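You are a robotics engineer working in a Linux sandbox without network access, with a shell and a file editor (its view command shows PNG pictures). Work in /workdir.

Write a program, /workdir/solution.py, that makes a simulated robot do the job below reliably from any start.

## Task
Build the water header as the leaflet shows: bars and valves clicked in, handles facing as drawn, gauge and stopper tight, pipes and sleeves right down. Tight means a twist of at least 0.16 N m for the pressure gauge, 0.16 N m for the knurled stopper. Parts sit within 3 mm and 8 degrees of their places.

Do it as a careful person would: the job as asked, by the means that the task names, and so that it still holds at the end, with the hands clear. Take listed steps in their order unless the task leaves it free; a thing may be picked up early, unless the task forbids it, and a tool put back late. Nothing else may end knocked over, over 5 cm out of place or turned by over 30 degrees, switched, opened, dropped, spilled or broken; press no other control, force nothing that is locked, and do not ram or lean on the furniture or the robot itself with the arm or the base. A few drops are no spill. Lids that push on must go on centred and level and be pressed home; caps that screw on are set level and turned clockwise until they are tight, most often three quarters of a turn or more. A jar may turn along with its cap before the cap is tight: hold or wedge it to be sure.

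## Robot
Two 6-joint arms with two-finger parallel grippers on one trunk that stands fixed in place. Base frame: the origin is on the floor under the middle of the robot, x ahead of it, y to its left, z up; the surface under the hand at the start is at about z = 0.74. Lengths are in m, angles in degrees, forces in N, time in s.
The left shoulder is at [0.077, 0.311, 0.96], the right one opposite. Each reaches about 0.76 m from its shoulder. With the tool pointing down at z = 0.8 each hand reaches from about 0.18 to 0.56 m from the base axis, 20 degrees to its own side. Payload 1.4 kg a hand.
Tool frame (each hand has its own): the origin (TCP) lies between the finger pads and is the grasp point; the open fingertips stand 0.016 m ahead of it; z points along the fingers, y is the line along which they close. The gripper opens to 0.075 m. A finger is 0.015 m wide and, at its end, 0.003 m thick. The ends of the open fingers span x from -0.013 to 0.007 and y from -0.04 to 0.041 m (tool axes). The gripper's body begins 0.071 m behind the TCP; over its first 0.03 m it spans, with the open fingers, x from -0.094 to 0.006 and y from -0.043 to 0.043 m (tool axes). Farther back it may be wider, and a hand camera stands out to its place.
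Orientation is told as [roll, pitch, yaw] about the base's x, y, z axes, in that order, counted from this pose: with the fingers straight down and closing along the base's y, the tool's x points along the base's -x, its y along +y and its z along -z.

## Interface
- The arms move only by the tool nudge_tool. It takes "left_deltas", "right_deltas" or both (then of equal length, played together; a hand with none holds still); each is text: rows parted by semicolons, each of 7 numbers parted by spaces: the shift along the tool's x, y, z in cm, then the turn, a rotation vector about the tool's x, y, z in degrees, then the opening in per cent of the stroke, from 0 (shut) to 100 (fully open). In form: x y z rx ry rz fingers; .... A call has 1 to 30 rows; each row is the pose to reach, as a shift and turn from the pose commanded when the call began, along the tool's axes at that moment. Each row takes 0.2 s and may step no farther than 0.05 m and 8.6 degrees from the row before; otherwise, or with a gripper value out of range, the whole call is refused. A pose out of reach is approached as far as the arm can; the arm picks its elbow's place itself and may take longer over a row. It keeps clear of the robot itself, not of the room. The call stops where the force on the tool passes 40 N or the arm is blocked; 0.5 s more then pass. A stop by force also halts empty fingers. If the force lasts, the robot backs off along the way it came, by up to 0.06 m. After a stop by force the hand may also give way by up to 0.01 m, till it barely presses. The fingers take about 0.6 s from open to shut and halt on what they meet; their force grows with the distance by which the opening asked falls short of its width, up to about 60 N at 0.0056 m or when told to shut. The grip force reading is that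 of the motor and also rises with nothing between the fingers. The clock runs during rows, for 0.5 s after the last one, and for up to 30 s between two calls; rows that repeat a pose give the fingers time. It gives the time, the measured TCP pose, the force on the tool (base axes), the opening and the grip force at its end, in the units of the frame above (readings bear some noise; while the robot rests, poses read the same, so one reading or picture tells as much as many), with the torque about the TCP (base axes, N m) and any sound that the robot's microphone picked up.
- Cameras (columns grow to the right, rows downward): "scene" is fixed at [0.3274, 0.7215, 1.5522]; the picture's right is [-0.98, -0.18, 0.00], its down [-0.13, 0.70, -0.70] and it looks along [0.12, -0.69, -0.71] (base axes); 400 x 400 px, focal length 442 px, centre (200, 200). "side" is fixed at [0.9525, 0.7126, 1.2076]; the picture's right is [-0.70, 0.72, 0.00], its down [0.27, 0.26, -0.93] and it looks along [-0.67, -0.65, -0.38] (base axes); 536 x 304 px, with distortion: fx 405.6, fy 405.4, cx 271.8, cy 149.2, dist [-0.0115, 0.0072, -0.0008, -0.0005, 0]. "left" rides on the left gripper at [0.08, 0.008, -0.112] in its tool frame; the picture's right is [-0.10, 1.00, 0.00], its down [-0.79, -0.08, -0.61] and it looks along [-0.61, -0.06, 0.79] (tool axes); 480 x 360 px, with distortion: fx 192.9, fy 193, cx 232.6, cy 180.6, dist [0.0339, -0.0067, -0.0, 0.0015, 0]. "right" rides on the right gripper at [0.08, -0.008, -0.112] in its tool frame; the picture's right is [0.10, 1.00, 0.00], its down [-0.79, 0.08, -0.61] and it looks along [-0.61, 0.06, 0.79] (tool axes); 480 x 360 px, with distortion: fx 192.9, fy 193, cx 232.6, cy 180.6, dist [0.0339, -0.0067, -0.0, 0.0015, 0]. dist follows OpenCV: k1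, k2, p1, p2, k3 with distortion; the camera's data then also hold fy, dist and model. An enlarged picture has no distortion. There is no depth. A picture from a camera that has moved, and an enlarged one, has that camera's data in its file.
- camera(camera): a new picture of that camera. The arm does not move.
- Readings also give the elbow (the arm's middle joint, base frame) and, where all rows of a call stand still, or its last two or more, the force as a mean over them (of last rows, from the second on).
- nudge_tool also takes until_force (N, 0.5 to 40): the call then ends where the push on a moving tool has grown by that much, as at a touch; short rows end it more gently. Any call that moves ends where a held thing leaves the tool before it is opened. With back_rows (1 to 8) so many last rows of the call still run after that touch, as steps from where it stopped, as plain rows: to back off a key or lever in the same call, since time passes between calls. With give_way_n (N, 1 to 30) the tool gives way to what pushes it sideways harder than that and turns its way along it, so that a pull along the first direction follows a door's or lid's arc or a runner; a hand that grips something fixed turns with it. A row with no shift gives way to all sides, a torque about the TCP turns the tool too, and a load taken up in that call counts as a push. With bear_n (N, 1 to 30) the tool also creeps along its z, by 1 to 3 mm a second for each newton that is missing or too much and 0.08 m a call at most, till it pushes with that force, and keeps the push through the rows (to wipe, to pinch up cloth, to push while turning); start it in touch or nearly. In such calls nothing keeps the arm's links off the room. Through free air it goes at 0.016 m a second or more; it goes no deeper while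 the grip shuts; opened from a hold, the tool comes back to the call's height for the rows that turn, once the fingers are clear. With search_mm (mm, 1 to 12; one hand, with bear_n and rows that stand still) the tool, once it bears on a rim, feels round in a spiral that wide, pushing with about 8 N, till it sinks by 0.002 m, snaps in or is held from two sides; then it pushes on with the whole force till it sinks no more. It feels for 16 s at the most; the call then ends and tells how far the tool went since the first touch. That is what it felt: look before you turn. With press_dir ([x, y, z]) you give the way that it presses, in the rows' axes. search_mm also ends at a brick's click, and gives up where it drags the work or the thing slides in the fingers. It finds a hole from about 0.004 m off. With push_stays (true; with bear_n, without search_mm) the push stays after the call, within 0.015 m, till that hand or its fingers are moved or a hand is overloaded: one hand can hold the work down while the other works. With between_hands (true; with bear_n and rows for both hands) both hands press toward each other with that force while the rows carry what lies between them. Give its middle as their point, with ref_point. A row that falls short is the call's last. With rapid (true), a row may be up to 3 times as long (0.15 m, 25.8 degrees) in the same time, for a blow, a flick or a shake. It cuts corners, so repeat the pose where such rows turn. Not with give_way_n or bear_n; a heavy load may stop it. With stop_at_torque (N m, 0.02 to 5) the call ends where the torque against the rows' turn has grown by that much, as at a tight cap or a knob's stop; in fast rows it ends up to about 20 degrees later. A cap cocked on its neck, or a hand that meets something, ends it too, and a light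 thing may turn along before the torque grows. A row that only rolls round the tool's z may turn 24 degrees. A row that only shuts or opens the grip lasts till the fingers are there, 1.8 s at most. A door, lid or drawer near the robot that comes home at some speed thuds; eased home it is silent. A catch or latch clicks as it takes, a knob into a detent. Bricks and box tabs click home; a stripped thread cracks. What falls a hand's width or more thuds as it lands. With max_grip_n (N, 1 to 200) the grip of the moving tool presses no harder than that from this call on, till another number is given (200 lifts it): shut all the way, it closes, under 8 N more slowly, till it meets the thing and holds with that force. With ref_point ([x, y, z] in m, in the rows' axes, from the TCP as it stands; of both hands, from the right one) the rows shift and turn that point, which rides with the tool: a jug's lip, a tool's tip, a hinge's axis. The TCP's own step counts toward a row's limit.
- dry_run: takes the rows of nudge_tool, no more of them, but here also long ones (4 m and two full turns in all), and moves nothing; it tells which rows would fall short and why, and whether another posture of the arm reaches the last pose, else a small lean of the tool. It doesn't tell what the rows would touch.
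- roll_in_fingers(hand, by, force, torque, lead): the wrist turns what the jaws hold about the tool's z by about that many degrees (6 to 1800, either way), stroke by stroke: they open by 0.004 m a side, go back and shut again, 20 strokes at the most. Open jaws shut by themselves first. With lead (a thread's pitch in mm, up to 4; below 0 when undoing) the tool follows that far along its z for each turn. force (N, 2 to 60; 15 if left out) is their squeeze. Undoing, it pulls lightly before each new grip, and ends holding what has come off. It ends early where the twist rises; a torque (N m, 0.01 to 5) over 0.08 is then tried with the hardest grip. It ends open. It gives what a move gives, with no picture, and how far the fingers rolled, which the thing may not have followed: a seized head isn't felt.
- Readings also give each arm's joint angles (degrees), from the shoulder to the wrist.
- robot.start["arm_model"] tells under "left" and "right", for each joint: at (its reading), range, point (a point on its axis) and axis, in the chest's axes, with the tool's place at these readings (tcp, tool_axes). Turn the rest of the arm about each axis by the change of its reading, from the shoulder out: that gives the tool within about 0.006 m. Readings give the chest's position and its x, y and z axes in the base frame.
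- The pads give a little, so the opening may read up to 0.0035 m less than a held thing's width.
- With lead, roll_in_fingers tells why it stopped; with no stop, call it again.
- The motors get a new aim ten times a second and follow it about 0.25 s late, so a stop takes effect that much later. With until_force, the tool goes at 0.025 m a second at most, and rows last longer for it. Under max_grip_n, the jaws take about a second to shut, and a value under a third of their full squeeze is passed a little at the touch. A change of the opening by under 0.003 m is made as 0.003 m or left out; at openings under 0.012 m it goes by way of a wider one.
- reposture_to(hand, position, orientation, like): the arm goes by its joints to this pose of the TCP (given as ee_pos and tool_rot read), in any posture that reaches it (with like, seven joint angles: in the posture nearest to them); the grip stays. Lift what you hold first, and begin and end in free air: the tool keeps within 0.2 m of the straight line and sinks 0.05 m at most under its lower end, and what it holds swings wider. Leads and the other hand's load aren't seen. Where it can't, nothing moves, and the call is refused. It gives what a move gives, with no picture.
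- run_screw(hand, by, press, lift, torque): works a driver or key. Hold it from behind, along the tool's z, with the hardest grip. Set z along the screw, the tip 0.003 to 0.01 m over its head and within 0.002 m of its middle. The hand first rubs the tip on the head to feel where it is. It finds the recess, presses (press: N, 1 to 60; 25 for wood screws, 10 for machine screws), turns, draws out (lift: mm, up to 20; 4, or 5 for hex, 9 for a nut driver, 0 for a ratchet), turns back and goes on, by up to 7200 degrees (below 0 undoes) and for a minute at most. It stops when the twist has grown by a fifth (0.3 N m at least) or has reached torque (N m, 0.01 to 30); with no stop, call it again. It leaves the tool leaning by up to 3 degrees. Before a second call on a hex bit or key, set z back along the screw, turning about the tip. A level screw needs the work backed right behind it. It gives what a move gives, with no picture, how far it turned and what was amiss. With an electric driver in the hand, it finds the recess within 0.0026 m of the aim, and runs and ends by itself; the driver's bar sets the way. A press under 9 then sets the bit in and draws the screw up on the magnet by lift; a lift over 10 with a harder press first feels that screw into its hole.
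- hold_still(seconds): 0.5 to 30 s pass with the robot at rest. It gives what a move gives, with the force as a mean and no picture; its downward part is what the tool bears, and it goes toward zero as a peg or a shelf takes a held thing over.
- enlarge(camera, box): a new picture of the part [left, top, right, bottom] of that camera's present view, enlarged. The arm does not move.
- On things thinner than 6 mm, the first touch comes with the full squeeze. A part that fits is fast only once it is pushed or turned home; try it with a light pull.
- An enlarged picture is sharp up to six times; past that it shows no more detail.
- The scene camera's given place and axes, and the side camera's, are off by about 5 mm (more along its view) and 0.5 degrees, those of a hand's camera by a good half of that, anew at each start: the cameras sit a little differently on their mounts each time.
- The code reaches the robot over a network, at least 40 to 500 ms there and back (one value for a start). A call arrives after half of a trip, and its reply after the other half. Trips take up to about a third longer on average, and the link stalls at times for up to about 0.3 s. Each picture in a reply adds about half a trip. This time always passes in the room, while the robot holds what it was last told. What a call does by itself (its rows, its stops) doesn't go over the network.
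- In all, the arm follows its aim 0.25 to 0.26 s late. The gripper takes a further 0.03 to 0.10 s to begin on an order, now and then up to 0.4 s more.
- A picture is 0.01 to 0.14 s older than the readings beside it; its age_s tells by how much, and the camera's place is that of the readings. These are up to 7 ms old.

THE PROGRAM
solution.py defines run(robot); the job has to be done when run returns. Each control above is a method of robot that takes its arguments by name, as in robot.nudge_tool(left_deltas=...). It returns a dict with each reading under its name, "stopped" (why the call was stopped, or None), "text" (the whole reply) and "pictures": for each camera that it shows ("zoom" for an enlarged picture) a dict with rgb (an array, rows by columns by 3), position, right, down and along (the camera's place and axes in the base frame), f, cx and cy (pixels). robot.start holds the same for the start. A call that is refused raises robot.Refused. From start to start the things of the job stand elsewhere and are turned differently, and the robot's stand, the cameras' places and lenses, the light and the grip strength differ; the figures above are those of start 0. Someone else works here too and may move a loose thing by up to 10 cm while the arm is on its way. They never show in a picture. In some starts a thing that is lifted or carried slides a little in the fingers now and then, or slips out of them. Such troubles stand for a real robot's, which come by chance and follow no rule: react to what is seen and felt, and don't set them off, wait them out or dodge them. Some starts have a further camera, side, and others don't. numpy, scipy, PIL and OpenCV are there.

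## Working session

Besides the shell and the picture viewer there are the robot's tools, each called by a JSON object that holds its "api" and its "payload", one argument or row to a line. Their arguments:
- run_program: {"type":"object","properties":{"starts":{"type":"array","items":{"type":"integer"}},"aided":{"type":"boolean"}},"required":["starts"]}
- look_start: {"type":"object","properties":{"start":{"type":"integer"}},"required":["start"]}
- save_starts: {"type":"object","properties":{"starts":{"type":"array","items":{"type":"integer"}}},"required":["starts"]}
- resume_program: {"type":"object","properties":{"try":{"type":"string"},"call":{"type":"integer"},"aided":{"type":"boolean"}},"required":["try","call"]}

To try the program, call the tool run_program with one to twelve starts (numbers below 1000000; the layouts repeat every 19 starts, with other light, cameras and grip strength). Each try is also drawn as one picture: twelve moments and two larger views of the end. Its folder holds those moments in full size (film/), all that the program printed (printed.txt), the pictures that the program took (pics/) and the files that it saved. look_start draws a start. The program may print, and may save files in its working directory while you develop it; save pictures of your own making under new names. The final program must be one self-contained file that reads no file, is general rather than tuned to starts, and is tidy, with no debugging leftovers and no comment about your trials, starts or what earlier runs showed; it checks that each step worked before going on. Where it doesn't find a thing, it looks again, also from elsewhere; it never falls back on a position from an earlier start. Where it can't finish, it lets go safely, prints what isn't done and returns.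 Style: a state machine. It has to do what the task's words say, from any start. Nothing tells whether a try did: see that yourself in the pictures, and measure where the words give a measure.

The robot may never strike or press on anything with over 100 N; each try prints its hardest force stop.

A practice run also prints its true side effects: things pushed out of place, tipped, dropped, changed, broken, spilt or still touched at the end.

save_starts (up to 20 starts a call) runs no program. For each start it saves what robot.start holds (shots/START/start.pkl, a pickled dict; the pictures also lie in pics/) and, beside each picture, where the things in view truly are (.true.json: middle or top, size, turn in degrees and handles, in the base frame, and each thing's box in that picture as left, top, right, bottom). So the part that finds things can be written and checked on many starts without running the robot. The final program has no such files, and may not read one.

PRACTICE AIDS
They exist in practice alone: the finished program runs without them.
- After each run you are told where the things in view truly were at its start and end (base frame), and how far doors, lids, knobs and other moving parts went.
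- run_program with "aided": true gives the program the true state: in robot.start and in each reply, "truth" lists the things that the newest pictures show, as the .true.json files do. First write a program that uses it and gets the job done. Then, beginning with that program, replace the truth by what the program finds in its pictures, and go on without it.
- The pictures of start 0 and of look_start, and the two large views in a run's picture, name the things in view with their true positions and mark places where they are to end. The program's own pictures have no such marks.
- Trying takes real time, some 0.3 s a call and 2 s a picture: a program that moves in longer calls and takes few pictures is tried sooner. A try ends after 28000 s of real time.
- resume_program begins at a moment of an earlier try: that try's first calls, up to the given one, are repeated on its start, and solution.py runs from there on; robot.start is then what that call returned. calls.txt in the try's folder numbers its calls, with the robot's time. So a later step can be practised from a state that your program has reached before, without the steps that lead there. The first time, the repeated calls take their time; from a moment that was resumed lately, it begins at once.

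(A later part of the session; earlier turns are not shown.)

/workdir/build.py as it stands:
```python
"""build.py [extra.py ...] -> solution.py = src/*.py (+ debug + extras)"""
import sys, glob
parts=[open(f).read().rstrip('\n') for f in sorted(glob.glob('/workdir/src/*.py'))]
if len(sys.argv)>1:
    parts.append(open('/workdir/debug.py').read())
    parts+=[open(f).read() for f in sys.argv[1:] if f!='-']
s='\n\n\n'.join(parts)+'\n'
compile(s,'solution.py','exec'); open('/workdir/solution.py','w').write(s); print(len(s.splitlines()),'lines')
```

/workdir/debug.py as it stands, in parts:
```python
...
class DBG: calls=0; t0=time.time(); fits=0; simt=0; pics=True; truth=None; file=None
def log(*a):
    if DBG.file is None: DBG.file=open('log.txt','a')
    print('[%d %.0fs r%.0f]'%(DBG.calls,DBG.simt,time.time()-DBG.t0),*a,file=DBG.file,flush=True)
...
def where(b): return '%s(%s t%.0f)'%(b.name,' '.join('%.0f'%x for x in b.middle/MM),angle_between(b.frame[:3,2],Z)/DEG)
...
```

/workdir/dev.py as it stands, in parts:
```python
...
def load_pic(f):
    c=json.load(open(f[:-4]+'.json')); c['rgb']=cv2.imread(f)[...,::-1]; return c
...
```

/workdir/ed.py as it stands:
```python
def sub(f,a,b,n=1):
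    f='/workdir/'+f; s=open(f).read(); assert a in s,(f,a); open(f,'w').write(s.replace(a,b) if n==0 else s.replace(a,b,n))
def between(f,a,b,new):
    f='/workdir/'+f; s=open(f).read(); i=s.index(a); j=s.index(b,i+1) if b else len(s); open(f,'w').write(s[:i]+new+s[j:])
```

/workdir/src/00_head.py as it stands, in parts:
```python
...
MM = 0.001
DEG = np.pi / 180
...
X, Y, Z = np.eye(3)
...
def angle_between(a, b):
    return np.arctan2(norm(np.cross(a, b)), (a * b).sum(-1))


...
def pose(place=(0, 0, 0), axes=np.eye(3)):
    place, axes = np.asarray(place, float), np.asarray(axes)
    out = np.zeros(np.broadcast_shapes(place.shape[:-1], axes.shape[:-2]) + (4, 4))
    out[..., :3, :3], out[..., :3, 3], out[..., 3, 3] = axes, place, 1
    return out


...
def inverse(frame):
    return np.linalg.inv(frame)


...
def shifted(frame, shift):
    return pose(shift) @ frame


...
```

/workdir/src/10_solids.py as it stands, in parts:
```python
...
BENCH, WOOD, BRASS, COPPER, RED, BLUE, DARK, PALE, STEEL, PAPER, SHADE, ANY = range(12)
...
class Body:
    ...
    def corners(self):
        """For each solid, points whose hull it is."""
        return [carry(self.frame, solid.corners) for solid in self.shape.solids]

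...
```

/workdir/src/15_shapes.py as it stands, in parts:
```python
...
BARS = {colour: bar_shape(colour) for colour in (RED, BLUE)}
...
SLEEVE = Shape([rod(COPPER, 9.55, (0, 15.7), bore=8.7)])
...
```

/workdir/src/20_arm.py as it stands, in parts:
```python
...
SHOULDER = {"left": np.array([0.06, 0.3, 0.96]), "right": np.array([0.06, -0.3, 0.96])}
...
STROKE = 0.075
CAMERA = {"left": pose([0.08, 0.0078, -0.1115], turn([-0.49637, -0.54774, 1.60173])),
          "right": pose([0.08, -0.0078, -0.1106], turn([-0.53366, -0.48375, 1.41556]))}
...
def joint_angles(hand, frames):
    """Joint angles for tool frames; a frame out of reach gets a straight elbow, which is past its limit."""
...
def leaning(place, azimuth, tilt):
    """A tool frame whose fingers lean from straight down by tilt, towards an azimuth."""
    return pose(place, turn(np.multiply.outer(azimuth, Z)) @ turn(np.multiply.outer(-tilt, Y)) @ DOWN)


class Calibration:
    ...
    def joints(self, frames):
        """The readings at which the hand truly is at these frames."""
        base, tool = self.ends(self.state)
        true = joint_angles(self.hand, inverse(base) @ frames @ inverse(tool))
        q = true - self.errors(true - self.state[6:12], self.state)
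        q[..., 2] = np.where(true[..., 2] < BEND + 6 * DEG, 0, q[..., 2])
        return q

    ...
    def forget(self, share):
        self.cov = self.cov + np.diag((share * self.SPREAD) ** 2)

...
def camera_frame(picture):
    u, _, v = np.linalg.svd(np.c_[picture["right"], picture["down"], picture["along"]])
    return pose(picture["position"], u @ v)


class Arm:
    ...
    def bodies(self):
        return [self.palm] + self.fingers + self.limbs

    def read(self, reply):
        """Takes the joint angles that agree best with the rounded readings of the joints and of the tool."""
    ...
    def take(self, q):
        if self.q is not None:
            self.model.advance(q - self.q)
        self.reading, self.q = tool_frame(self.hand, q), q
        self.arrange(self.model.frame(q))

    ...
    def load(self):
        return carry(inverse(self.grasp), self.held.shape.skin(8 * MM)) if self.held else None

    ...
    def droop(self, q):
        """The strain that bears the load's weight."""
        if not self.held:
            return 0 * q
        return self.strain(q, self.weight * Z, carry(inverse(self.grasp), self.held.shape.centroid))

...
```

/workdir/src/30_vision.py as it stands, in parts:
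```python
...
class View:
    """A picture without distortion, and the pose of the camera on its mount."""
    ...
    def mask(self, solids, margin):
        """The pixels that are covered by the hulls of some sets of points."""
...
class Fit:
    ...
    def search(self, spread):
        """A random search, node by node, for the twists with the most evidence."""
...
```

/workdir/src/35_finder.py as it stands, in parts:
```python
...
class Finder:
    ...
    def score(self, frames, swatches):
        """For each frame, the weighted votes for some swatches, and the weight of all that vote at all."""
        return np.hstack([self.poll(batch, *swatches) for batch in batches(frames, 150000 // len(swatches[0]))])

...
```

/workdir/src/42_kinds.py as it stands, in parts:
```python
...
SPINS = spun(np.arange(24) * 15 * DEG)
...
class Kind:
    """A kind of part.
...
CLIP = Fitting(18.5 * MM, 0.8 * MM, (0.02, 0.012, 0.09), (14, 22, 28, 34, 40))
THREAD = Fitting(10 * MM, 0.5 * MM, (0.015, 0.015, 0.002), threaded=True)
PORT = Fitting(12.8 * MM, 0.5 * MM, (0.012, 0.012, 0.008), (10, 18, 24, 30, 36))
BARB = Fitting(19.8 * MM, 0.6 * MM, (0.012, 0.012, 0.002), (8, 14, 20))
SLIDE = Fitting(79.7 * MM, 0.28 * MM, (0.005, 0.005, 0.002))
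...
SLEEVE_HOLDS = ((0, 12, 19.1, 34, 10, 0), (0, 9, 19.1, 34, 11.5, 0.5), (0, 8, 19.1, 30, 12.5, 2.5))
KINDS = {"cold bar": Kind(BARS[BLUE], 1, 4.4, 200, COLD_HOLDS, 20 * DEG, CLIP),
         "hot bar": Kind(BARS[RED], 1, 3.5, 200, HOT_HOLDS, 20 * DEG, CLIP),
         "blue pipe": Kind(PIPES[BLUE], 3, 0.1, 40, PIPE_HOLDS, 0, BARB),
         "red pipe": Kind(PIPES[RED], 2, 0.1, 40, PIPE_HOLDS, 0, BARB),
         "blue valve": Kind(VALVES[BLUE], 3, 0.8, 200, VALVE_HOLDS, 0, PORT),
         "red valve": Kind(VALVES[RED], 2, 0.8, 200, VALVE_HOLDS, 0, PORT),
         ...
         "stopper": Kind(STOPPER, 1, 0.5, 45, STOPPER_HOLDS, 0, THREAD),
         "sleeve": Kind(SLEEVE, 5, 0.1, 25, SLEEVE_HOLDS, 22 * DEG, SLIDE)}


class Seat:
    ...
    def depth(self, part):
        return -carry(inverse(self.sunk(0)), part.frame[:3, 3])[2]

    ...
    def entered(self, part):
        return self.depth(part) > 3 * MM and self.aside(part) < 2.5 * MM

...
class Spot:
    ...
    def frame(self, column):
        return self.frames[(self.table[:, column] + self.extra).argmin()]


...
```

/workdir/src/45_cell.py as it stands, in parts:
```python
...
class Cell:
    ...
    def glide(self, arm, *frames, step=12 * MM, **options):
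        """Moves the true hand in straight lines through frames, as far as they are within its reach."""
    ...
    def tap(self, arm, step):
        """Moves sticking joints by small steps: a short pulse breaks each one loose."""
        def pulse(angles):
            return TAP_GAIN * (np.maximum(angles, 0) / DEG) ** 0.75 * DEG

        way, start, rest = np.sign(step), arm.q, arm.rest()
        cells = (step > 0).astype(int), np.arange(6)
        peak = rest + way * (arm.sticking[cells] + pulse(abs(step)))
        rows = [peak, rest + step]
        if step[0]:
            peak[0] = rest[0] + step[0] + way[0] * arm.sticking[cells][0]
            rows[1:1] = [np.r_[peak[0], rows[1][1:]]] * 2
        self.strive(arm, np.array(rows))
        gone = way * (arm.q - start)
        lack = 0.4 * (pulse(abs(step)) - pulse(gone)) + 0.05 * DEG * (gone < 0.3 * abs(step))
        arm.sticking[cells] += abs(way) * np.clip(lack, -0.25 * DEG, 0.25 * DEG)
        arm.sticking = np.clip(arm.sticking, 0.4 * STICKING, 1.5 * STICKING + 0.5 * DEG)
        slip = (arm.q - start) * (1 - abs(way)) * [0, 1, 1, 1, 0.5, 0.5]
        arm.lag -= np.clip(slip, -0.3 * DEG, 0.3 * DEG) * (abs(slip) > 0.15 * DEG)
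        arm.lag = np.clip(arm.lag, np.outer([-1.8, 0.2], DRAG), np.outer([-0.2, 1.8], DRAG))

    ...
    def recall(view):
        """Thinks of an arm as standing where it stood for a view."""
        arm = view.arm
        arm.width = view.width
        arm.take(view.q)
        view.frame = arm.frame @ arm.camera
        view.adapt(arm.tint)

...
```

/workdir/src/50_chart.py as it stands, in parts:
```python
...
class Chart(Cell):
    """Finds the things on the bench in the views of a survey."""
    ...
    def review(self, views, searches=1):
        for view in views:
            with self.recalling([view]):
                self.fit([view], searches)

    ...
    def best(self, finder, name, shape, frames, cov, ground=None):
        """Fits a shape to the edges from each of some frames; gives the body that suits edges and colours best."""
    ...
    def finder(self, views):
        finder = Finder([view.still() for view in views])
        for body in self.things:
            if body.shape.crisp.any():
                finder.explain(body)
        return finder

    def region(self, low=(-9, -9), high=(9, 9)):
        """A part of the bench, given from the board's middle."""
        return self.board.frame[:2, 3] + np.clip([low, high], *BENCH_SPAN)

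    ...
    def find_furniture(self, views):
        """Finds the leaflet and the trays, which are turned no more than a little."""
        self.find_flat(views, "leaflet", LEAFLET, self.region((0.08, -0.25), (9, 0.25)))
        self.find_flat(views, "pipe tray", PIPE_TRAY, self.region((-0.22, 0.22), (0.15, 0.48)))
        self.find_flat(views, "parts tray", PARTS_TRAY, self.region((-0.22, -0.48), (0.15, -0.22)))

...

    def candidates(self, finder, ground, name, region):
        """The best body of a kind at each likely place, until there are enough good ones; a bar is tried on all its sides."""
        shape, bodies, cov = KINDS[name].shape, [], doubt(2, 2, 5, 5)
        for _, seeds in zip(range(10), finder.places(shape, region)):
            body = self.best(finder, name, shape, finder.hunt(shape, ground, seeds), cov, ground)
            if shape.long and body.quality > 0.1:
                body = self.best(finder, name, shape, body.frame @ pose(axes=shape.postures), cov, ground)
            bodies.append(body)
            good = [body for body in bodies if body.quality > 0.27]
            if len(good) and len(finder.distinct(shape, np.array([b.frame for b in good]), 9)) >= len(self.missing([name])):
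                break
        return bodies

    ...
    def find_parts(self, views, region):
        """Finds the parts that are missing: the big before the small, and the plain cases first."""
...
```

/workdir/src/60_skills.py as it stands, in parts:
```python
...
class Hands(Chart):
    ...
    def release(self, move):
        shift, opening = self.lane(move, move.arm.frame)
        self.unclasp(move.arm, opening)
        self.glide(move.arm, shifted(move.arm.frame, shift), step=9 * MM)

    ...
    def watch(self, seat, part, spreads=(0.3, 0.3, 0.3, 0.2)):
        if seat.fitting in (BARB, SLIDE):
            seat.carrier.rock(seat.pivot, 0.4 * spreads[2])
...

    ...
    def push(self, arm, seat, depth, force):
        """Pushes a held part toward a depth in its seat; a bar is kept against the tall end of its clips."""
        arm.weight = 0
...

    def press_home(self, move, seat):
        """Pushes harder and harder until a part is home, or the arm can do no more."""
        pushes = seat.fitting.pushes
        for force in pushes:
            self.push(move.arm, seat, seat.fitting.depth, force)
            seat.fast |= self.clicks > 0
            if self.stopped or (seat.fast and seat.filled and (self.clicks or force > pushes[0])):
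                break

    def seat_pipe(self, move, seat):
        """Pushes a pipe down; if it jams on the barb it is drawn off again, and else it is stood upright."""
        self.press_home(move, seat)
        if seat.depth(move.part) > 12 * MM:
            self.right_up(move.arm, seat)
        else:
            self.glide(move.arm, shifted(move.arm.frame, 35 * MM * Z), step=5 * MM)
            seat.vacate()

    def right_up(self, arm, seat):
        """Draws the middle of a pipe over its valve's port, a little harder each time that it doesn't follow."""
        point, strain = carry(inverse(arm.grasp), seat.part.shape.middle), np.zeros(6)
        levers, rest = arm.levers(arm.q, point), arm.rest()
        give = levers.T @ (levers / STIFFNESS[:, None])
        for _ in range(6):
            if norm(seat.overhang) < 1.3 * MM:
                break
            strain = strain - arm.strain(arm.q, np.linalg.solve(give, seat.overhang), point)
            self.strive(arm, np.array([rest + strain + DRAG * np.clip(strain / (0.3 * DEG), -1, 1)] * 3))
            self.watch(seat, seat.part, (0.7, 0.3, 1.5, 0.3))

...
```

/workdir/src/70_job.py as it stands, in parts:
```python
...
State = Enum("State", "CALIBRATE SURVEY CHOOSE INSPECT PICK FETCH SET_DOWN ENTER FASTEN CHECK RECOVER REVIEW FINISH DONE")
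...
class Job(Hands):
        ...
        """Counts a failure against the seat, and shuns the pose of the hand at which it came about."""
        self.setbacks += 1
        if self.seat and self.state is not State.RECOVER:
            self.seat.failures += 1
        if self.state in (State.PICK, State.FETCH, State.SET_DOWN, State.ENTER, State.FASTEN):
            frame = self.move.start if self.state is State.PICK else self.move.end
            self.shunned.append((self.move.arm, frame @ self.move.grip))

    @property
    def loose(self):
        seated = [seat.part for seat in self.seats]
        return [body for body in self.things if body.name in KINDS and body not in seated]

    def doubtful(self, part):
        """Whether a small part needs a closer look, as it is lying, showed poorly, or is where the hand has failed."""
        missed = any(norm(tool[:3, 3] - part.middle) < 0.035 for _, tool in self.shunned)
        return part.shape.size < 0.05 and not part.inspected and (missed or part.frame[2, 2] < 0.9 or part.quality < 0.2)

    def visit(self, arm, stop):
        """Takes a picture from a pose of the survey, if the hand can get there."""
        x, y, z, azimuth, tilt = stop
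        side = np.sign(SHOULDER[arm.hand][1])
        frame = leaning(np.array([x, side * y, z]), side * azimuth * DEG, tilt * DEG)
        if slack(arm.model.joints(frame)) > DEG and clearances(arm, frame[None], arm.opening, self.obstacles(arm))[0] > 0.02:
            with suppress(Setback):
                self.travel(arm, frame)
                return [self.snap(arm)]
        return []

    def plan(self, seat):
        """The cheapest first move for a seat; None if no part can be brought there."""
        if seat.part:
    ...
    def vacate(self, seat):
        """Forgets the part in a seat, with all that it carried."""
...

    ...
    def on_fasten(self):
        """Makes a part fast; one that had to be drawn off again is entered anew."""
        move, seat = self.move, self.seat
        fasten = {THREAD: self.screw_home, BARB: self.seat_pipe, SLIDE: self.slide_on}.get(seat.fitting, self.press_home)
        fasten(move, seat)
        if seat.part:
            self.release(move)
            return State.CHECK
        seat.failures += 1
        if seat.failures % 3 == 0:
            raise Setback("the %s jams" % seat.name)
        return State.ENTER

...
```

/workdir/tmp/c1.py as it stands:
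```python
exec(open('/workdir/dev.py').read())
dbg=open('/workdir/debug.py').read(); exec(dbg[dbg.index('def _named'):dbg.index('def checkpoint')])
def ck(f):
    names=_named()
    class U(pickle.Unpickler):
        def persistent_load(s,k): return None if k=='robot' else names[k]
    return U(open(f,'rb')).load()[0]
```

```bash
cd /workdir && cat > tmp/tr2.py <<'E'
import pickle,sys,glob,numpy as np
np.set_printoptions(precision=2,suppress=True,linewidth=220); D=np.pi/180
R=[]
for fn in sorted(glob.glob('/workdir/runs/0[45]*/trace.pkl')):
    f=open(fn,'rb')
    while True:
        try: r=pickle.load(f)
        except Exception: break
        if r['held'] and 'bar' in r['held'] and r['who']=='follow' and not r['stop'] and len(r['aims'])>3: r['run']=fn.split('/')[-2]; R.append(r)
print(len(R))
for j in (3,4,5):
    rows=[]
    for r in R:
        A=r['aims'][:,j]; step=A[-1]-A[-4]
        if abs(step)>.7*D and abs(r['q1'][j]-r['q0'][j])>.5*D and np.sign(step)==np.sign(A[-1]-A[-3]):
            rows.append((np.sign(step),r['droop'][j]/D,(A[-1]-r['q1'][j])/D))
    rows=np.array(rows); s,d,l=rows.T
    # sign so that droop>0
    sg=np.where(d<0,-1,1); s,d,l=s*sg,d*sg,l*sg
    for way in (1,-1):
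        out=[]
        for lo,hi in ((0,.5),(.5,1),(1,1.5),(1.5,2),(2,3),(3,5),(5,9)):
            m=(s==way)&(d>=lo)&(d<hi)
            if m.sum()>2: out.append('d%.1f n%d res %.2f [%.2f %.2f]'%(d[m].mean(),m.sum(),np.median((l-d)[m]),*np.percentile((l-d)[m],[10,90])))
        print('j',j+1,'against' if way>0 else 'with',' | '.join(out))
E
python tmp/tr2.py
```

```text
850
j 4 against d0.3 n89 res 0.96 [0.26 1.63] | d0.8 n48 res 1.48 [0.85 2.28] | d1.2 n41 res 1.61 [0.16 2.27] | d1.7 n33 res 1.53 [-3.59 2.18] | d2.5 n64 res 1.25 [-5.40 2.21] | d3.4 n38 res -4.65 [-6.00 2.20]
j 4 with d0.1 n199 res -1.21 [-2.19 -0.43] | d0.7 n58 res -0.88 [-1.54 -0.27] | d1.2 n49 res -0.76 [-1.58 -0.23] | d1.7 n28 res -0.69 [-5.71 -0.12] | d2.6 n85 res -0.58 [-5.43 -0.04] | d3.4 n46 res -0.63 [-7.76 -0.08]
j 5 against d0.1 n13 res 1.17 [0.71 3.51] | d0.8 n11 res 1.08 [0.82 1.56] | d1.2 n4 res 0.63 [-2.84 1.51] | d1.7 n3 res 1.96 [1.90 2.62] | d2.4 n8 res 2.12 [0.91 2.53] | d3.3 n3 res 1.69 [0.54 2.33]
j 5 with d0.2 n14 res -0.98 [-1.18 -0.45] | d0.6 n3 res -0.86 [-0.94 -0.85] | d1.2 n6 res -3.45 [-6.66 -0.78] | d1.9 n4 res 0.16 [-1.29 1.43] | d2.3 n11 res -1.31 [-1.93 -1.14]
j 6 against d0.2 n53 res 0.73 [-0.01 1.02] | d0.6 n4 res -0.15 [-0.24 0.26]
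j 6 with d0.1 n42 res -0.90 [-1.42 -0.49]
```

```bash
cd /workdir && cat > tmp/tr3.py <<'E'
import pickle,sys,glob,numpy as np
np.set_printoptions(precision=2,suppress=True,linewidth=220); D=np.pi/180
R=[]
for fn in sorted(glob.glob('/workdir/runs/0[45]*/trace.pkl')):
    f=open(fn,'rb')
    while True:
        try: r=pickle.load(f)
        except Exception: break
        if r['held'] and r['who']=='tap' and not r['stop']: r['run']=fn.split('/')[-2]; R.append(r)
print(len(R))
for j in (1,3,4):
    rows=[]
    for r in R:
        rest=r['q0'][j]+r['lag'].mean(0)[j]+r['droop'][j]; want=r['aims'][-1][j]-rest
        if abs(want)>.15*D: rows.append((np.sign(want),r['droop'][j]/D,abs(want)/D,np.sign(want)*(r['q1'][j]-r['q0'][j])/D,r['stick'][int(want>0),j]/D))
    s,d,w,g,st=np.array(rows).T; sg=np.where(d<0,-1,1); s,d=s*sg,d*sg
    for way in (1,-1):
        out=[]
        for lo,hi in ((0,.5),(.5,1),(1,2),(2,3),(3,9)):
            m=(s==way)&(d>=lo)&(d<hi)
            if m.sum()>2: out.append('d%.1f n%d want %.2f got %.2f zero %.0f%% st %.1f'%(d[m].mean(),m.sum(),w[m].mean(),g[m].mean(),100*(g[m]<.1).mean(),st[m].mean()))
        print('j',j+1,'against' if way>0 else 'with   ',' | '.join(out))
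E
python tmp/tr3.py
```

```text
7238
j 2 against d0.1 n432 want 1.03 got 0.97 zero 4% st 2.8 | d1.4 n143 want 0.97 got 0.24 zero 50% st 3.0
j 2 with    d0.1 n6 want 1.09 got 0.38 zero 0% st 2.6
j 4 against d0.1 n1413 want 0.34 got 0.31 zero 27% st 1.6 | d0.7 n141 want 0.34 got 0.30 zero 33% st 1.4 | d1.5 n88 want 0.38 got 0.26 zero 34% st 1.7 | d2.3 n24 want 0.45 got 0.21 zero 38% st 1.8 | d4.5 n8 want 0.88 got 0.22 zero 38% st 2.1
j 4 with    d0.1 n1814 want 0.45 got 0.29 zero 32% st 1.8 | d0.6 n108 want 0.34 got 0.39 zero 15% st 1.7 | d1.5 n23 want 0.29 got 0.45 zero 9% st 1.5
j 5 against d0.1 n935 want 0.47 got 0.46 zero 9% st 1.1 | d0.6 n9 want 0.26 got 0.19 zero 44% st 1.2 | d1.5 n35 want 0.41 got 0.06 zero 71% st 1.5 | d2.9 n24 want 0.51 got 0.01 zero 100% st 1.9 | d3.0 n12 want 0.61 got 0.01 zero 100% st 2.0
j 5 with    d0.0 n797 want 0.50 got 0.54 zero 6% st 1.0 | d0.6 n10 want 0.29 got 0.40 zero 0% st 1.0
```

```bash
cd /workdir && cat > tmp/tr2.py <<'E'
import pickle,sys,glob,numpy as np
np.set_printoptions(precision=2,suppress=True,linewidth=220); D=np.pi/180
R=[]
for fn in sorted(glob.glob('/workdir/runs/0[45]*/trace.pkl')):
    f=open(fn,'rb')
    while True:
        try: r=pickle.load(f)
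        except Exception: break
        if r['held'] and 'bar' in r['held'] and r['who']=='follow' and not r['stop'] and len(r['aims'])>3 and abs(r['q1']-r['q0']).max()<14*D and abs(r['droop']).max()>0: r['run']=fn.split('/')[-2]; R.append(r)
print(len(R))
for name in ('cold bar','hot bar'):
  for j in (1,2,3,4):
    rows=[]
    for r in R:
        if r['held']!=name: continue
        A=r['aims'][:,j]; step=A[-1]-A[-4]
        if abs(step)>.4*D and np.sign(step)*(r['q1'][j]-r['q0'][j])>.7*D:
            rows.append((np.sign(step),r['droop'][j]/D,(A[-1]-r['q1'][j])/D))
    s,d,l=np.array(rows).T; X=np.c_[d,s,s*abs(d),np.ones(len(d))]; w=np.ones(len(d))
    for _ in range(10):
        c=np.linalg.lstsq(X*w[:,None],l*w,rcond=None)[0]; e=l-X@c; w=1/np.sqrt(1+(e/.4)**2)
    print(name,'j',j+1,'n',len(d),'d range %.1f %.1f'%(d.min(),d.max()),'weight x%.2f drag %.2f +%.2f*|d| bias %.2f'%tuple(c),'mad %.2f'%np.median(abs(e)))
E
python tmp/tr2.py
```

```text
459
cold bar j 2 n 173 d range -1.9 -0.5 weight x1.44 drag 0.77 +0.78*|d| bias -0.02 mad 0.18
cold bar j 3 n 188 d range -1.2 -0.1 weight x1.20 drag 0.82 +0.45*|d| bias -0.25 mad 0.22
cold bar j 4 n 221 d range -4.8 3.8 weight x1.25 drag 1.06 +0.04*|d| bias -0.00 mad 0.26
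cold bar j 5 n 33 d range -3.2 2.4 weight x1.17 drag 0.74 +0.42*|d| bias -0.10 mad 0.16
hot bar j 2 n 185 d range -1.4 -0.4 weight x1.60 drag 0.51 +1.17*|d| bias 0.24 mad 0.18
hot bar j 3 n 197 d range -0.9 -0.0 weight x1.26 drag 0.67 +0.70*|d| bias -0.20 mad 0.20
hot bar j 4 n 236 d range -3.7 3.4 weight x1.41 drag 0.89 +0.24*|d| bias 0.18 mad 0.23
hot bar j 5 n 30 d range -2.3 0.8 weight x1.23 drag 0.83 +0.28*|d| bias -0.03 mad 0.15
```

```bash
cd /workdir && ls runs/056_start411/pics | grep png | sort -n | awk -F_ '$1>=684 && $1<=735' | tr '\n' ' '; cat > tmp/c3.py <<'E'
exec(open('/workdir/tmp/c1.py').read())
def survey(run,ckf,lo,hi):
    j=ck('/workdir/runs/%s/ck/%s.pkl'%(run,ckf)); tours={'left':[],'right':[]}
    for f in sorted(glob.glob('/workdir/runs/%s/pics/*.png'%run),key=lambda f:int(f.split('/')[-1].split('_')[0])):
        n,h=f.split('/')[-1][:-4].split('_')
        if lo<=int(n)<=hi and h in tours:
            arm=j.arms[h=='right']; p=load_pic(f); v=View(p,arm.palm)
            v.arm,v.width,v.q=arm,STROKE,joint_angles(h,camera_frame(p)@inverse(CAMERA[h]))
            j.recall(v); v.hidden=v.mask([pts for b in arm.bodies[:3] for pts in b.corners()],int(v.f/45)); tours[h].append(v)
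    for arm in j.arms: arm.model.forget(.15); arm.take(arm.model.joints(leaning(np.array([.23,.42*np.sign(SHOULDER[arm.hand][1]),1]),0.,0.)))
    views=[v for pair in zip_longest(*tours.values()) for v in pair if v]
    loose=j.loose; j.things=[b for b in j.things if b not in loose and b.name not in j.furniture]
    j.review(views[:14],2); j.find_furniture(views); j.review(views,2)
    return j,views
def where(b): return '%s(%s t%.0f)'%(b.name,' '.join('%.0f'%x for x in b.middle/MM),angle_between(b.frame[:3,2],Z)/DEG)
if __name__=='__main__':
    j,views=survey('056_start411','0635_SURVEY',687,730); print(len(views))
    _c=Chart.candidates
    def cand(self,f,g,name,r):
        out=_c(self,f,g,name,r)
        if 'valve' in name: print('  cand',[where(b)+'%.2f/%.0f'%(b.quality,b.merit) for b in out])
        return out
    Chart.candidates=cand; base=list(j.things)
    for k in range(3):
        j.things=list(base); j.find_parts(views,j.region()); print([where(b)+'%.2f'%b.quality for b in j.loose if 'valve' in b.name])
E
time python tmp/c3.py
```

```text
685_right.png 686_zoom.png 692_left.png 694_left.png 696_left.png 698_left.png 700_left.png 702_left.png 704_left.png 706_left.png 708_left.png 710_left.png 715_right.png 717_right.png 719_right.png 721_right.png 723_right.png 725_right.png 727_right.png 734_left.png 735_zoom.png 17
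  cand ['blue valve(306 42 752 t90)0.30/20', 'blue valve(495 -224 777 t1)0.40/24', 'blue valve(306 42 752 t90)0.30/20', 'blue valve(495 -274 778 t1)0.37/22']
  cand ['red valve(306 42 752 t91)0.46/31']
  cand ['blue valve(305 -159 774 t0)0.45/31']
['red valve(306 42 753 t91)0.46', 'blue valve(495 -224 777 t0)0.40', 'blue valve(495 -274 778 t0)0.36', 'blue valve(305 -159 774 t0)0.45']
  cand ['blue valve(306 42 752 t90)0.30/21', 'blue valve(495 -224 778 t1)0.40/25', 'blue valve(306 42 752 t90)0.30/20', 'blue valve(495 -274 778 t1)0.37/22']
  cand ['red valve(306 42 752 t90)0.45/31']
  cand ['blue valve(305 -159 774 t0)0.45/30']
['red valve(306 42 753 t90)0.45', 'blue valve(495 -224 778 t0)0.40', 'blue valve(495 -274 778 t0)0.36', 'blue valve(305 -159 774 t0)0.45']
  cand ['blue valve(495 -224 778 t1)0.40/25', 'blue valve(306 42 752 t90)0.30/20', 'blue valve(306 42 752 t90)0.30/20', 'blue valve(495 -274 778 t1)0.37/22']
  cand ['red valve(306 42 752 t90)0.46/31']
  cand ['blue valve(305 -159 774 t0)0.45/30']
['red valve(306 42 753 t90)0.46', 'blue valve(495 -224 778 t0)0.40', 'blue valve(495 -274 778 t0)0.36', 'blue valve(305 -159 774 t0)0.45']
real	0m36.597s
user	0m57.520s
sys	0m0.229s
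```

```bash
cd /workdir && cat > tmp/lg.py <<'E'
import re,glob
n=0; multi={}
for f in sorted(glob.glob('/workdir/runs/0[45]*/log.txt')):
    part=None; st=None; seq=[]; last=None
    for l in open(f):
        m=re.search(r'\] PICK (\w+ \w+|\w+)\(',l)
        if m: part=m[1]; seq=[]; st='PICK'
        if re.search(r'\] (FASTEN|ENTER)$',l): st=l.split()[-1]; seq.append(st[0])
        m=re.search(r'watch .*xy (\S+) (\S+) depth (\S+) rot (\S+) (\S+) (\S+)',l)
        if m and float(m[3])>0: seq.append((float(m[2]),float(m[3]),float(m[4])))
        m=re.search(r'shove (\d+)',l)
        if m: seq.append(m[1]+'N')
        if 'snap' in l: seq.append('snap')
        if 'heard: ' in l and 'pop' in l: print('POP',f.split('/')[-2],part)
        if 'examine' in l and part:
            if 'bar' in part:
                n+=1
                if any(isinstance(s,tuple) and abs(s[2])>1.8 for s in seq) and '412' not in f: print(f.split('/')[-2],part,*seq)
            if ('bar' in part or 'valve' in part) and 'snap' not in seq and '412' not in f and '411' not in f: print('NOSNAP',f.split('/')[-2],part,*seq[-8:],l.split('examine')[1][:90].strip())
print(n)
E
python tmp/lg.py | cut -c1-260
```

```text
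POP 040_start41 gauge
POP 040_start41 gauge
NOSNAP 043_start43 red valve 18N (-0.2, 8.4, -1.2) 24N (-0.2, 8.3, -1.3) 30N (0.0, 8.5, -2.1) 36N (-0.7, 8.9, -0.8) True red valve sup 0.56 seen 393 xy 0.6 -0.2 depth 9.3 rot -0.1 0.2 -2.5 filled False
POP 043_start93 red valve
POP 046_start42 blue pipe
NOSNAP 046_start42 cold bar (0.3, 18.9, -0.1) F 14N (0.3, 18.9, -0.0) 22N (0.4, 18.9, -0.0) 28N (0.3, 18.9, -0.0) True cold bar sup 0.70 seen 1411 xy 0.2 0.2 depth 18.9 rot -0.0 -0.6 -0.1 filled True ove
NOSNAP 046_start42 cold bar 14N (0.4, 18.9, -0.1) 22N (0.2, 18.8, -0.1) 28N (0.4, 18.9, -0.1) 34N (0.3, 18.9, -0.0) True cold bar sup 0.72 seen 1371 xy 0.1 0.1 depth 18.8 rot -0.0 -0.4 -0.1 filled True ove
NOSNAP 046_start42 cold bar 14N (0.4, 18.9, -0.1) 22N (0.4, 18.8, -0.1) 28N (0.4, 19.0, -0.0) 34N (0.4, 18.9, -0.0) True cold bar sup 0.72 seen 1354 xy 0.2 0.1 depth 18.8 rot 0.0 -0.6 -0.1 filled True over
NOSNAP 046_start51 red valve 10N (0.2, 7.2, 0.4) 18N (0.1, 7.7, -0.4) 24N (0.2, 8.2, -0.6) 30N (0.2, 8.2, -0.5) True red valve sup 0.53 seen 396 xy -0.2 -0.1 depth 8.3 rot -1.0 3.7 -0.2 filled False ov
NOSNAP 046_start54 red valve 10N (-0.0, 7.1, 0.8) 18N (0.0, 8.0, 0.2) 24N (0.3, 8.7, 0.6) 30N (1.3, 15.6, 3.7) True red valve sup 0.64 seen 398 xy -0.5 -0.0 depth 9.2 rot -0.4 3.5 0.4 filled False ove
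NOSNAP 047_start47 blue valve 18N (3.0, 10.1, 0.6) 24N (3.6, 10.8, 1.1) 30N (4.2, 11.1, 1.8) 36N (4.1, 10.8, 1.3) False blue valve sup 0.59 seen 251 xy 1.3 2.7 depth 10.1 rot -0.1 -0.3 -0.8 filled False
NOSNAP 047_start47 blue valve 18N (3.0, 10.1, 0.6) 24N (3.6, 10.8, 1.1) 30N (4.2, 11.1, 1.8) 36N (4.1, 10.8, 1.3) True blue valve sup 0.64 seen 213 xy -0.6 -0.4 depth 9.5 rot -3.0 1.1 -1.1 filled False o
NOSNAP 047_start47 blue valve 18N (3.0, 10.1, 0.6) 24N (3.6, 10.8, 1.1) 30N (4.2, 11.1, 1.8) 36N (4.1, 10.8, 1.3) True blue valve sup 0.64 seen 213 xy 0.0 -0.0 depth 12.8 rot -0.0 -0.0 -1.1 filled True o
NOSNAP 047_start51 cold bar 14N (2.1, 16.5, 1.2) 22N (2.1, 16.5, 1.3) 28N (2.1, 16.2, 1.1) 34N (1.9, 16.5, 1.3) True cold bar sup 0.50 seen 1546 xy -0.2 -0.1 depth 17.5 rot 0.1 -0.2 0.1 filled True ove
NOSNAP 047_start51 red valve 10N (0.0, 7.4, 0.8) 18N (-0.1, 10.3, -0.5) 24N (-0.0, 10.5, -0.6) 30N (-0.1, 10.9, -1.2) True red valve sup 0.60 seen 400 xy -0.4 0.0 depth 11.1 rot -0.5 3.9 0.9 filled False ove
NOSNAP 047_start57 hot bar (0.4, 17.1, -0.1) F 14N (0.5, 17.1, -0.1) 22N (0.5, 17.1, -0.1) 28N (0.5, 17.1, -0.1) True hot bar sup 0.73 seen 1502 xy 0.2 -0.0 depth 17.0 rot -0.1 -0.3 -0.0 filled True ove
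NOSNAP 048_start63 red valve 18N (0.2, 8.6, -1.7) 24N (-0.0, 8.7, -2.0) 30N (0.2, 8.8, -1.4) 36N (0.3, 8.9, -0.6) True red valve sup 0.67 seen 379 xy -0.5 0.0 depth 9.0 rot -0.9 3.1 0.2 filled False over
049_start68 hot bar E (0.3, 9.4, -2.0) F 14N (-0.1, 17.1, 0.0) snap 22N (-0.1, 18.4, -0.0)
NOSNAP 050_start68 red valve (0.1, 7.2, -0.2) F 10N (0.1, 7.3, 0.2) 18N (0.2, 8.1, -1.4) 24N (0.1, 8.2, -1.1) True red valve sup 0.63 seen 397 xy -0.3 0.0 depth 8.3 rot -1.3 2.7 0.1 filled False over
NOSNAP 050_start73 red valve 18N (-0.0, 8.3, -0.9) 24N (0.1, 8.5, -0.1) 30N (0.2, 9.0, 0.3) 36N (-0.0, 9.5, 1.4) True red valve sup 0.57 seen 370 xy -0.4 0.0 depth 9.6 rot 1.2 3.1 0.1 filled False over
NOSNAP 056_start301 red valve 18N (-0.1, 8.9, -0.3) 24N (0.0, 8.9, -0.3) 30N (0.1, 9.3, -0.1) 36N (0.1, 9.7, 1.2) True red valve sup 0.56 seen 398 xy -0.4 0.2 depth 9.9 rot 1.1 3.0 0.5 filled False over
137
```

```bash
cd /workdir && cat ed.py && cat > tmp/e.py <<'E'
from ed import *
sub('src/42_kinds.py','Kind(BARS[BLUE], 1, 4.4,','Kind(BARS[BLUE], 1, 5.4,')
sub('src/42_kinds.py','Kind(BARS[RED], 1, 3.5,','Kind(BARS[RED], 1, 4.5,')
sub('src/42_kinds.py','''         "sleeve": Kind(SLEEVE, 5, 0.1, 25, SLEEVE_HOLDS, 22 * DEG, SLIDE)}
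''','''         "sleeve": Kind(SLEEVE, 5, 0.1, 25, SLEEVE_HOLDS, 22 * DEG, SLIDE)}
LOOKALIKES = {"blue valve": "red valve", "red valve": "blue valve"}
''')
sub('src/42_kinds.py','''    @property
    def overhang(self):''','''    @property
    def perched(self):
        """Whether a bar lies with one end on top of its clip."""
        return self.fitting is CLIP and abs(self.part.frame[2, 1]) > np.sin(3 * DEG)

    @property
    def jammed(self):
        """Whether a part that has just been pushed won't get home from where it is."""
        short = self.fitting.depth - self.depth(self.part)
        if self.fitting is BARB:
            return short > 8 * MM
        last_try = self.retries + 1 >= self.PATIENCE
        return self.perched or (last_try and not self.fast and (self.fitting is PORT or short > 3 * MM))

    @property
    def overhang(self):''')
sub('src/45_cell.py','''        """Moves sticking joints by small steps: a short pulse breaks each one loose."""''','''        """Moves sticking joints by small steps: a short pulse breaks each one loose, a harder one against a load."""''')
sub('src/45_cell.py','''        peak = rest + way * (arm.sticking[cells] + pulse(abs(step)))
''','''        peak = rest + way * (arm.sticking[cells] + pulse(abs(step)) + 0.3 * np.maximum(way * arm.droop(start), 0))
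''')
between('src/60_skills.py','    def press_home(self, move, seat):','    def right_up(self, arm, seat):','''    def press_home(self, move, seat):
        """Pushes harder and harder until a part is home; one that jams is drawn out again, and a pipe is stood upright."""
        pushes = seat.fitting.pushes
        for force in pushes:
            self.push(move.arm, seat, seat.fitting.depth, force)
            seat.fast |= self.clicks > 0
            if self.stopped or seat.perched or (seat.fast and seat.filled and (self.clicks or force > pushes[0])):
                break
        if seat.jammed:
            self.draw_out(move.arm, seat)
        elif seat.fitting is BARB:
            self.right_up(move.arm, seat)

    def draw_out(self, arm, seat):
        """Pulls a part out of its seat; it stays there if it holds against that."""
        arm.weight = KINDS[seat.name].weight
        self.glide(arm, shifted(arm.frame, 35 * MM * Z), step=5 * MM, free=False)
        self.watch(seat, arm.held, (1, 2, 1.5, 1))
        if not seat.entered(arm.held):
            seat.vacate()

''')
sub('src/70_job.py','''        """Makes a part fast; one that had to be drawn off again is entered anew."""
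        move, seat = self.move, self.seat
        fasten = {THREAD: self.screw_home, BARB: self.seat_pipe, SLIDE: self.slide_on}.get(seat.fitting, self.press_home)
        fasten(move, seat)
        if seat.part:
            self.release(move)
            return State.CHECK
        seat.failures += 1
        if seat.failures % 3 == 0:
''','''        """Makes a part fast; one that had to be drawn out again is entered anew, but not time after time."""
        move, seat, retried = self.move, self.seat, self.seat.retries > 0
        {THREAD: self.screw_home, SLIDE: self.slide_on}.get(seat.fitting, self.press_home)(move, seat)
        if seat.part:
            self.release(move)
            return State.CHECK
        seat.failures, self.clicks = seat.failures + 1, 0
        if retried or seat.failures % 3 == 0:
''')
sub('src/50_chart.py','''                body = self.best(finder, name, shape, body.frame @ pose(axes=shape.postures), cov, ground)
            bodies.append(body)
            good = [body for body in bodies if body.quality > 0.27]
''','''                body = self.best(finder, name, shape, body.frame @ pose(axes=shape.postures), cov, ground)
            bodies.append(self.recoloured(finder, ground, body, cov) if name in LOOKALIKES else body)
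            good = [body for body in bodies if body.quality > 0.27 and body.name == name]
''')
sub('src/50_chart.py','''    def candidates(self, finder''','''    def recoloured(self, finder, ground, valve, cov):
        """The better of a valve and one of the other colour in its place, whose handle may point to any side."""
        name, frames = LOOKALIKES[valve.name], valve.frame @ SPINS
        frame = frames[finder.score(frames, KINDS[name].shape.swatches)[0].argmax()]
        return max(valve, self.best(finder, name, KINDS[name].shape, [frame], cov, ground), key=lambda body: body.merit)

    def candidates(self, finder''')
E
PYTHONPATH=. python tmp/e.py && grep -n "seat_pipe" -r src debug.py exp/t_mock.py; time python tmp/c3.py
```

```text
def sub(f,a,b,n=1):
    f='/workdir/'+f; s=open(f).read(); assert a in s,(f,a); open(f,'w').write(s.replace(a,b) if n==0 else s.replace(a,b,n))
def between(f,a,b,new):
    f='/workdir/'+f; s=open(f).read(); i=s.index(a); j=s.index(b,i+1) if b else len(s); open(f,'w').write(s[:i]+new+s[j:])
17
  cand ['red valve(306 42 752 t90)0.46/31', 'blue valve(495 -224 777 t1)0.40/25', 'red valve(306 42 752 t90)0.45/31', 'blue valve(495 -274 778 t1)0.37/22', 'blue valve(305 -159 773 t0)0.45/30']
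  cand ['red valve(306 42 752 t90)0.46/31']
['red valve(306 42 753 t90)0.46', 'blue valve(305 -159 774 t0)0.45', 'blue valve(495 -224 777 t0)0.40', 'blue valve(495 -274 778 t0)0.36']
  cand ['red valve(306 42 752 t90)0.46/31', 'blue valve(495 -224 777 t1)0.40/25', 'red valve(306 42 752 t90)0.46/31', 'blue valve(495 -274 778 t1)0.37/22', 'blue valve(305 -159 774 t0)0.46/31']
  cand ['blue valve(495 -224 777 t1)0.39/24', 'red valve(306 42 752 t90)0.46/31']
['red valve(306 42 753 t90)0.46', 'blue valve(305 -159 774 t0)0.46', 'blue valve(495 -224 777 t0)0.40', 'blue valve(495 -274 778 t0)0.37']
  cand ['red valve(306 42 752 t90)0.46/31', 'blue valve(495 -224 777 t1)0.40/25', 'red valve(306 42 752 t90)0.45/31', 'blue valve(495 -274 778 t1)0.37/22', 'blue valve(305 -159 774 t0)0.45/30']
  cand ['blue valve(495 -224 777 t1)0.40/24', 'red valve(306 42 752 t90)0.46/31']
['red valve(306 42 753 t90)0.46', 'blue valve(305 -159 774 t0)0.45', 'blue valve(495 -224 777 t0)0.40', 'blue valve(495 -274 778 t0)0.37']
real	0m39.355s
user	1m2.880s
sys	0m0.240s
```

```bash
cd /workdir && cat > tmp/e.py <<'E'
from ed import *
sub('src/70_job.py','''        seat.failures, self.clicks = seat.failures + 1, 0
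''','''        seat.failures += 1
''')
sub('src/60_skills.py','''        """Pulls a part out of its seat; it stays there if it holds against that."""''','''        """Pulls a part out of its seat, unless it holds against that; its own clicks then no longer count."""''')
sub('src/60_skills.py','''        if not seat.entered(arm.held):
            seat.vacate()
''','''        if not seat.entered(arm.held):
            seat.vacate()
            self.clicks = self.clicks if seat.fitting is BARB else 0
''')
E
PYTHONPATH=. python tmp/e.py
cat T; (timeout 560 ./T exp/t_chart.py $(seq 0 18) 2>&1 | cut -c1-230)
```

```text
#!/bin/bash
# T script args... : runs the script on two cores, splitting the args
export OMP_NUM_THREADS=1 OPENBLAS_NUM_THREADS=1 OPENCV_FOR_THREADS_NUM=1
s=$1; shift; A=(); B=(); i=0
for x in ${@:-$(seq 0 18)}; do if ((i%2)); then B+=($x); else A+=($x); fi; i=$((i+1)); done
(python $s ${A[@]} 2>&1 > /workdir/tmp/o1.txt) & (python $s ${B[@]} 2>&1 > /workdir/tmp/o2.txt); wait
cat /workdir/tmp/o1.txt /workdir/tmp/o2.txt | sort -s -n -k1,1
0 33 ba44 ba43 pi62 pi56 pi54 pi51 pi47 ga51 st58 va40 va37 va40 va37 va36 sl31 sl32 sl30 sl27 sl24
0      MISSING [] 
1 34 ba38 ba34 pi62 pi58 pi42 pi40 pi37 ga55 va47 va37 va30 va29 va28 sl33 sl32 sl30 st26 sl17 sl18
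1      MISSING [] sleeve e3 dz2 tilt 22/90 q0.18
2 31 ba41 ba36 pi66 pi49 pi55 pi49 pi50 ga57 va47 va37 st58 va41 va34 va39 sl46 sl43 sl43 sl41 sl39
2      MISSING [] 
3 35 ba42 ba42 pi62 pi59 pi53 pi43 pi45 va49 ga54 va47 va43 va40 va35 st36 sl31 sl24 sl27 sl26 sl24
3      MISSING [] 
4 29 ba47 ba42 pi65 pi66 pi47 pi50 pi44 ga51 st57 va40 va33 va31 va29 va28 sl37 sl33 sl33 sl30 sl29
4      MISSING [] 
5 37 ba49 ba49 pi68 pi64 pi59 pi55 pi48 ga46 va50 va41 va37 va36 va35 sl37 st37 sl32 sl30 sl35 sl27
5      MISSING [] 
6 33 ba51 ba50 pi69 pi66 pi55 pi57 pi59 ga56 va49 va39 va43 va35 va42 st46 sl40 sl39 sl35 sl35 sl32
6      MISSING [] 
7 40 ba39 ba33 pi64 pi58 pi46 pi45 pi39 ga52 va48 va36 va37 va38 sl43 sl37 sl33 sl36 st35 va23 sl30
7      MISSING [] 
8 48 ba31 ba27 pi55 pi52 pi33 pi30 pi20 ga41 va35 va35 st45 va34 va29 va22 sl32 sl34 sl26 sl27 sl26
8      MISSING [] cold bar e3 dz0 tilt 68/70 q0.31
9 40 ba39 ba39 pi57 pi56 pi39 pi35 pi33 ga51 st55 va35 va31 va29 va24 va24 sl32 sl30 sl25 sl25 sl22
9      MISSING [] 
10 39 ba42 ba46 pi66 pi60 pi50 pi52 pi50 ga58 st54 va41 va39 va34 va34 sl36 sl33 sl33 sl33 va27 sl28
10      MISSING [] sleeve e4 dz3 tilt 26/0 q0.28
11 65 ba44 ba42 pi69 pi64 pi54 pi54 pi35 ga51 va43 st57 va39 va36 va35 va30 sl27 sl24 sl32 sl21 sl21
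11      MISSING [] 
12 55 ba45 ba41 pi62 pi49 pi47 pi44 pi42 ga52 va41 va31 va32 va31 st41 sl40 va26 sl33 sl34 sl33 sl30
12      MISSING [] 
13 40 ba39 ba27 pi70 pi69 pi58 pi54 pi58 ga57 va52 va42 va38 va39 va33 st44 sl36 sl35 sl34 sl34 sl23
13      MISSING [] hot bar e14 dz0 tilt 92/90 q0.27
14 42 ba52 ba50 pi66 pi64 pi53 pi53 pi50 ga58 va51 st68 va52 va49 va41 va40 sl34 sl32 sl33 sl28
14      MISSING ['sleeve'] 
15 43 ba41 ba38 pi65 pi57 pi47 pi41 pi39 ga28 st57 va37 va32 va33 va35 va30 sl37 sl35 sl25 sl23 sl22
15      MISSING [] 
16 49 ba39 ba34 pi60 pi60 pi47 pi32 pi26 ga45 st54 va32 va30 va29 sl33 va23 va22 sl23 sl24 sl28 sl20
16      MISSING [] 
17 56 ba40 ba38 pi65 pi62 pi52 pi47 pi47 ga52 st65 va43 va39 va45 va36 va32 sl34 sl31 sl29 sl29 sl27
17      MISSING [] 
18 64 ba30 ba33 pi56 pi51 pi34 pi27 pi28 ga45 va50 va41 va35 va36 va33 sl31 sl35 sl34 sl34 st31 sl25
18      MISSING [] 
```

```bash
cd /workdir && grep -n "self.clicks = self.clicks if" src/60_skills.py && (timeout 500 ./T exp/t_chart.py 13 13 13 13 13 13 2>&1 | cut -c1-200); cat exp/t_chart.py | head -50
```

```text
311:            self.clicks = self.clicks if seat.fitting is BARB else 0
13 38 ba43 ba39 pi70 pi69 pi58 pi54 pi57 ga57 va51 va42 va38 va40 va33 st44 sl36 sl35 sl34 sl34 sl23
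13      MISSING [] 
13 51 ba43 ba39 pi70 pi69 pi58 pi54 pi56 ga57 va51 va42 va38 va41 va33 st44 sl36 sl36 sl35 sl34 sl23
13      MISSING [] 
13 57 ba43 ba39 pi70 pi69 pi58 pi54 pi57 ga57 va51 va43 va38 va40 va33 st43 sl36 sl35 sl34 sl34 sl23
13      MISSING [] 
13 39 ba43 ba39 pi70 pi69 pi58 pi54 pi57 ga57 va51 va42 va38 va40 va33 st44 sl36 sl35 sl34 sl34 sl23
13      MISSING [] 
13 46 ba43 ba39 pi70 pi69 pi58 pi54 pi56 ga57 va51 va42 va38 va41 va33 st44 sl36 sl36 sl35 sl34 sl23
13      MISSING [] 
13 60 ba43 ba39 pi70 pi69 pi58 pi54 pi57 ga57 va51 va43 va38 va40 va33 st43 sl36 sl35 sl34 sl34 sl23
13      MISSING [] 
exec(open('/workdir/dev.py').read())
def compare(c,n):
    from scipy.optimize import linear_sum_assignment
    pairs=[]
    for shape in {shape_of(t['name']) for t in TRUTH[n]}:
        T=[t for t in TRUTH[n] if shape_of(t['name']) is shape]; B=[b for b in c.things if b.shape is shape]
        if not B: continue
        D=np.minimum(norm(np.array([t['centre'] for t in T])[:,None]-np.array([b.middle for b in B])),.06)
        pairs+=[(T[i],B[j]) for i,j in zip(*linear_sum_assignment(D))]
    A=np.array([t['centre'] for t,b in pairs]); P=np.array([b.middle for t,b in pairs]); w=norm(A-P)<.04
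    for it in range(4):
        a=(A[:,0]+1j*A[:,1]); p=P[:,0]+1j*P[:,1]; r=((a-a[w].mean())*np.conj(p-p[w].mean()))[w].sum(); r/=abs(r); e=(p-p[w].mean())*r+a[w].mean()-a; w=abs(e)<max(.003,2*np.median(abs(e)))
    bad=[]
    for (t,b),x,dz in zip(pairs,e,(P-A)[:,2]):
        tilt=angle_between(b.frame[:3,2],Z)/DEG
        if b.shape.reversible: tilt=min(tilt,180-tilt)
        tt=min(t['tilt'],180-t['tilt']) if b.shape.reversible else t['tilt']
        if abs(x)>.003 or abs(dz)>.003 or abs(tilt-tt)>(14 if b.shape is SLEEVE else 6): bad.append('%s e%.0f dz%.0f tilt %.0f/%.0f q%.2f'%(b.name,abs(x)*1e3,dz*1e3,tilt,t['tilt'],b.quality))
    c.to_true=lambda q:((q[0]+1j*q[1])-p[w].mean())*r+a[w].mean()
    return ' '.join('%s%.0f'%(b.name.split()[-1][:2],100*b.quality) for b in c.things[7:])+'\n%d      MISSING %s '%(n,c.missing())+'; '.join(bad)
def chart(n):
    c,V=replay(n,Chart); S=V['survey']; T=[time.time()]
    c.find_board([S[0],S[9]])
    c.review([S[i+9*k] for i in (0,1,8,6,3,2,7) for k in (0,1)],2); T.append(time.time())
    c.find_furniture(S); T.append(time.time())
    c.review(S,2); T.append(time.time())
    c.find_parts(S,c.region()); T.append(time.time())
    print(n,round(T[-1]-T[0]),compare(c,n),flush=True)
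    pickle.dump([(b.name,b.frame) for b in c.things],open('/workdir/data/scene%d.pkl'%n,'wb'))
    return c,S
if __name__=='__main__':
    for n in map(int,sys.argv[1:]): chart(n)
```

```bash
cd /workdir && cat > exp/r3.py <<'E'
DBG.resume='/workdir/runs/056_start412/ck/0269_FASTEN.pkl'
DBG.stop=lambda j: j.setbacks>=4 or all(s.done for s in j.seats if s.stage==1)
E
python build.py exp/r3.py && sed -n 267,271p runs/056_start412/calls.txt
```

```text
3219 lines
267 446.9 s nudge_tool
268 447.1 s enlarge
269 447.6 s enlarge
270 450.6 s nudge_tool
271 450.9 s enlarge
```

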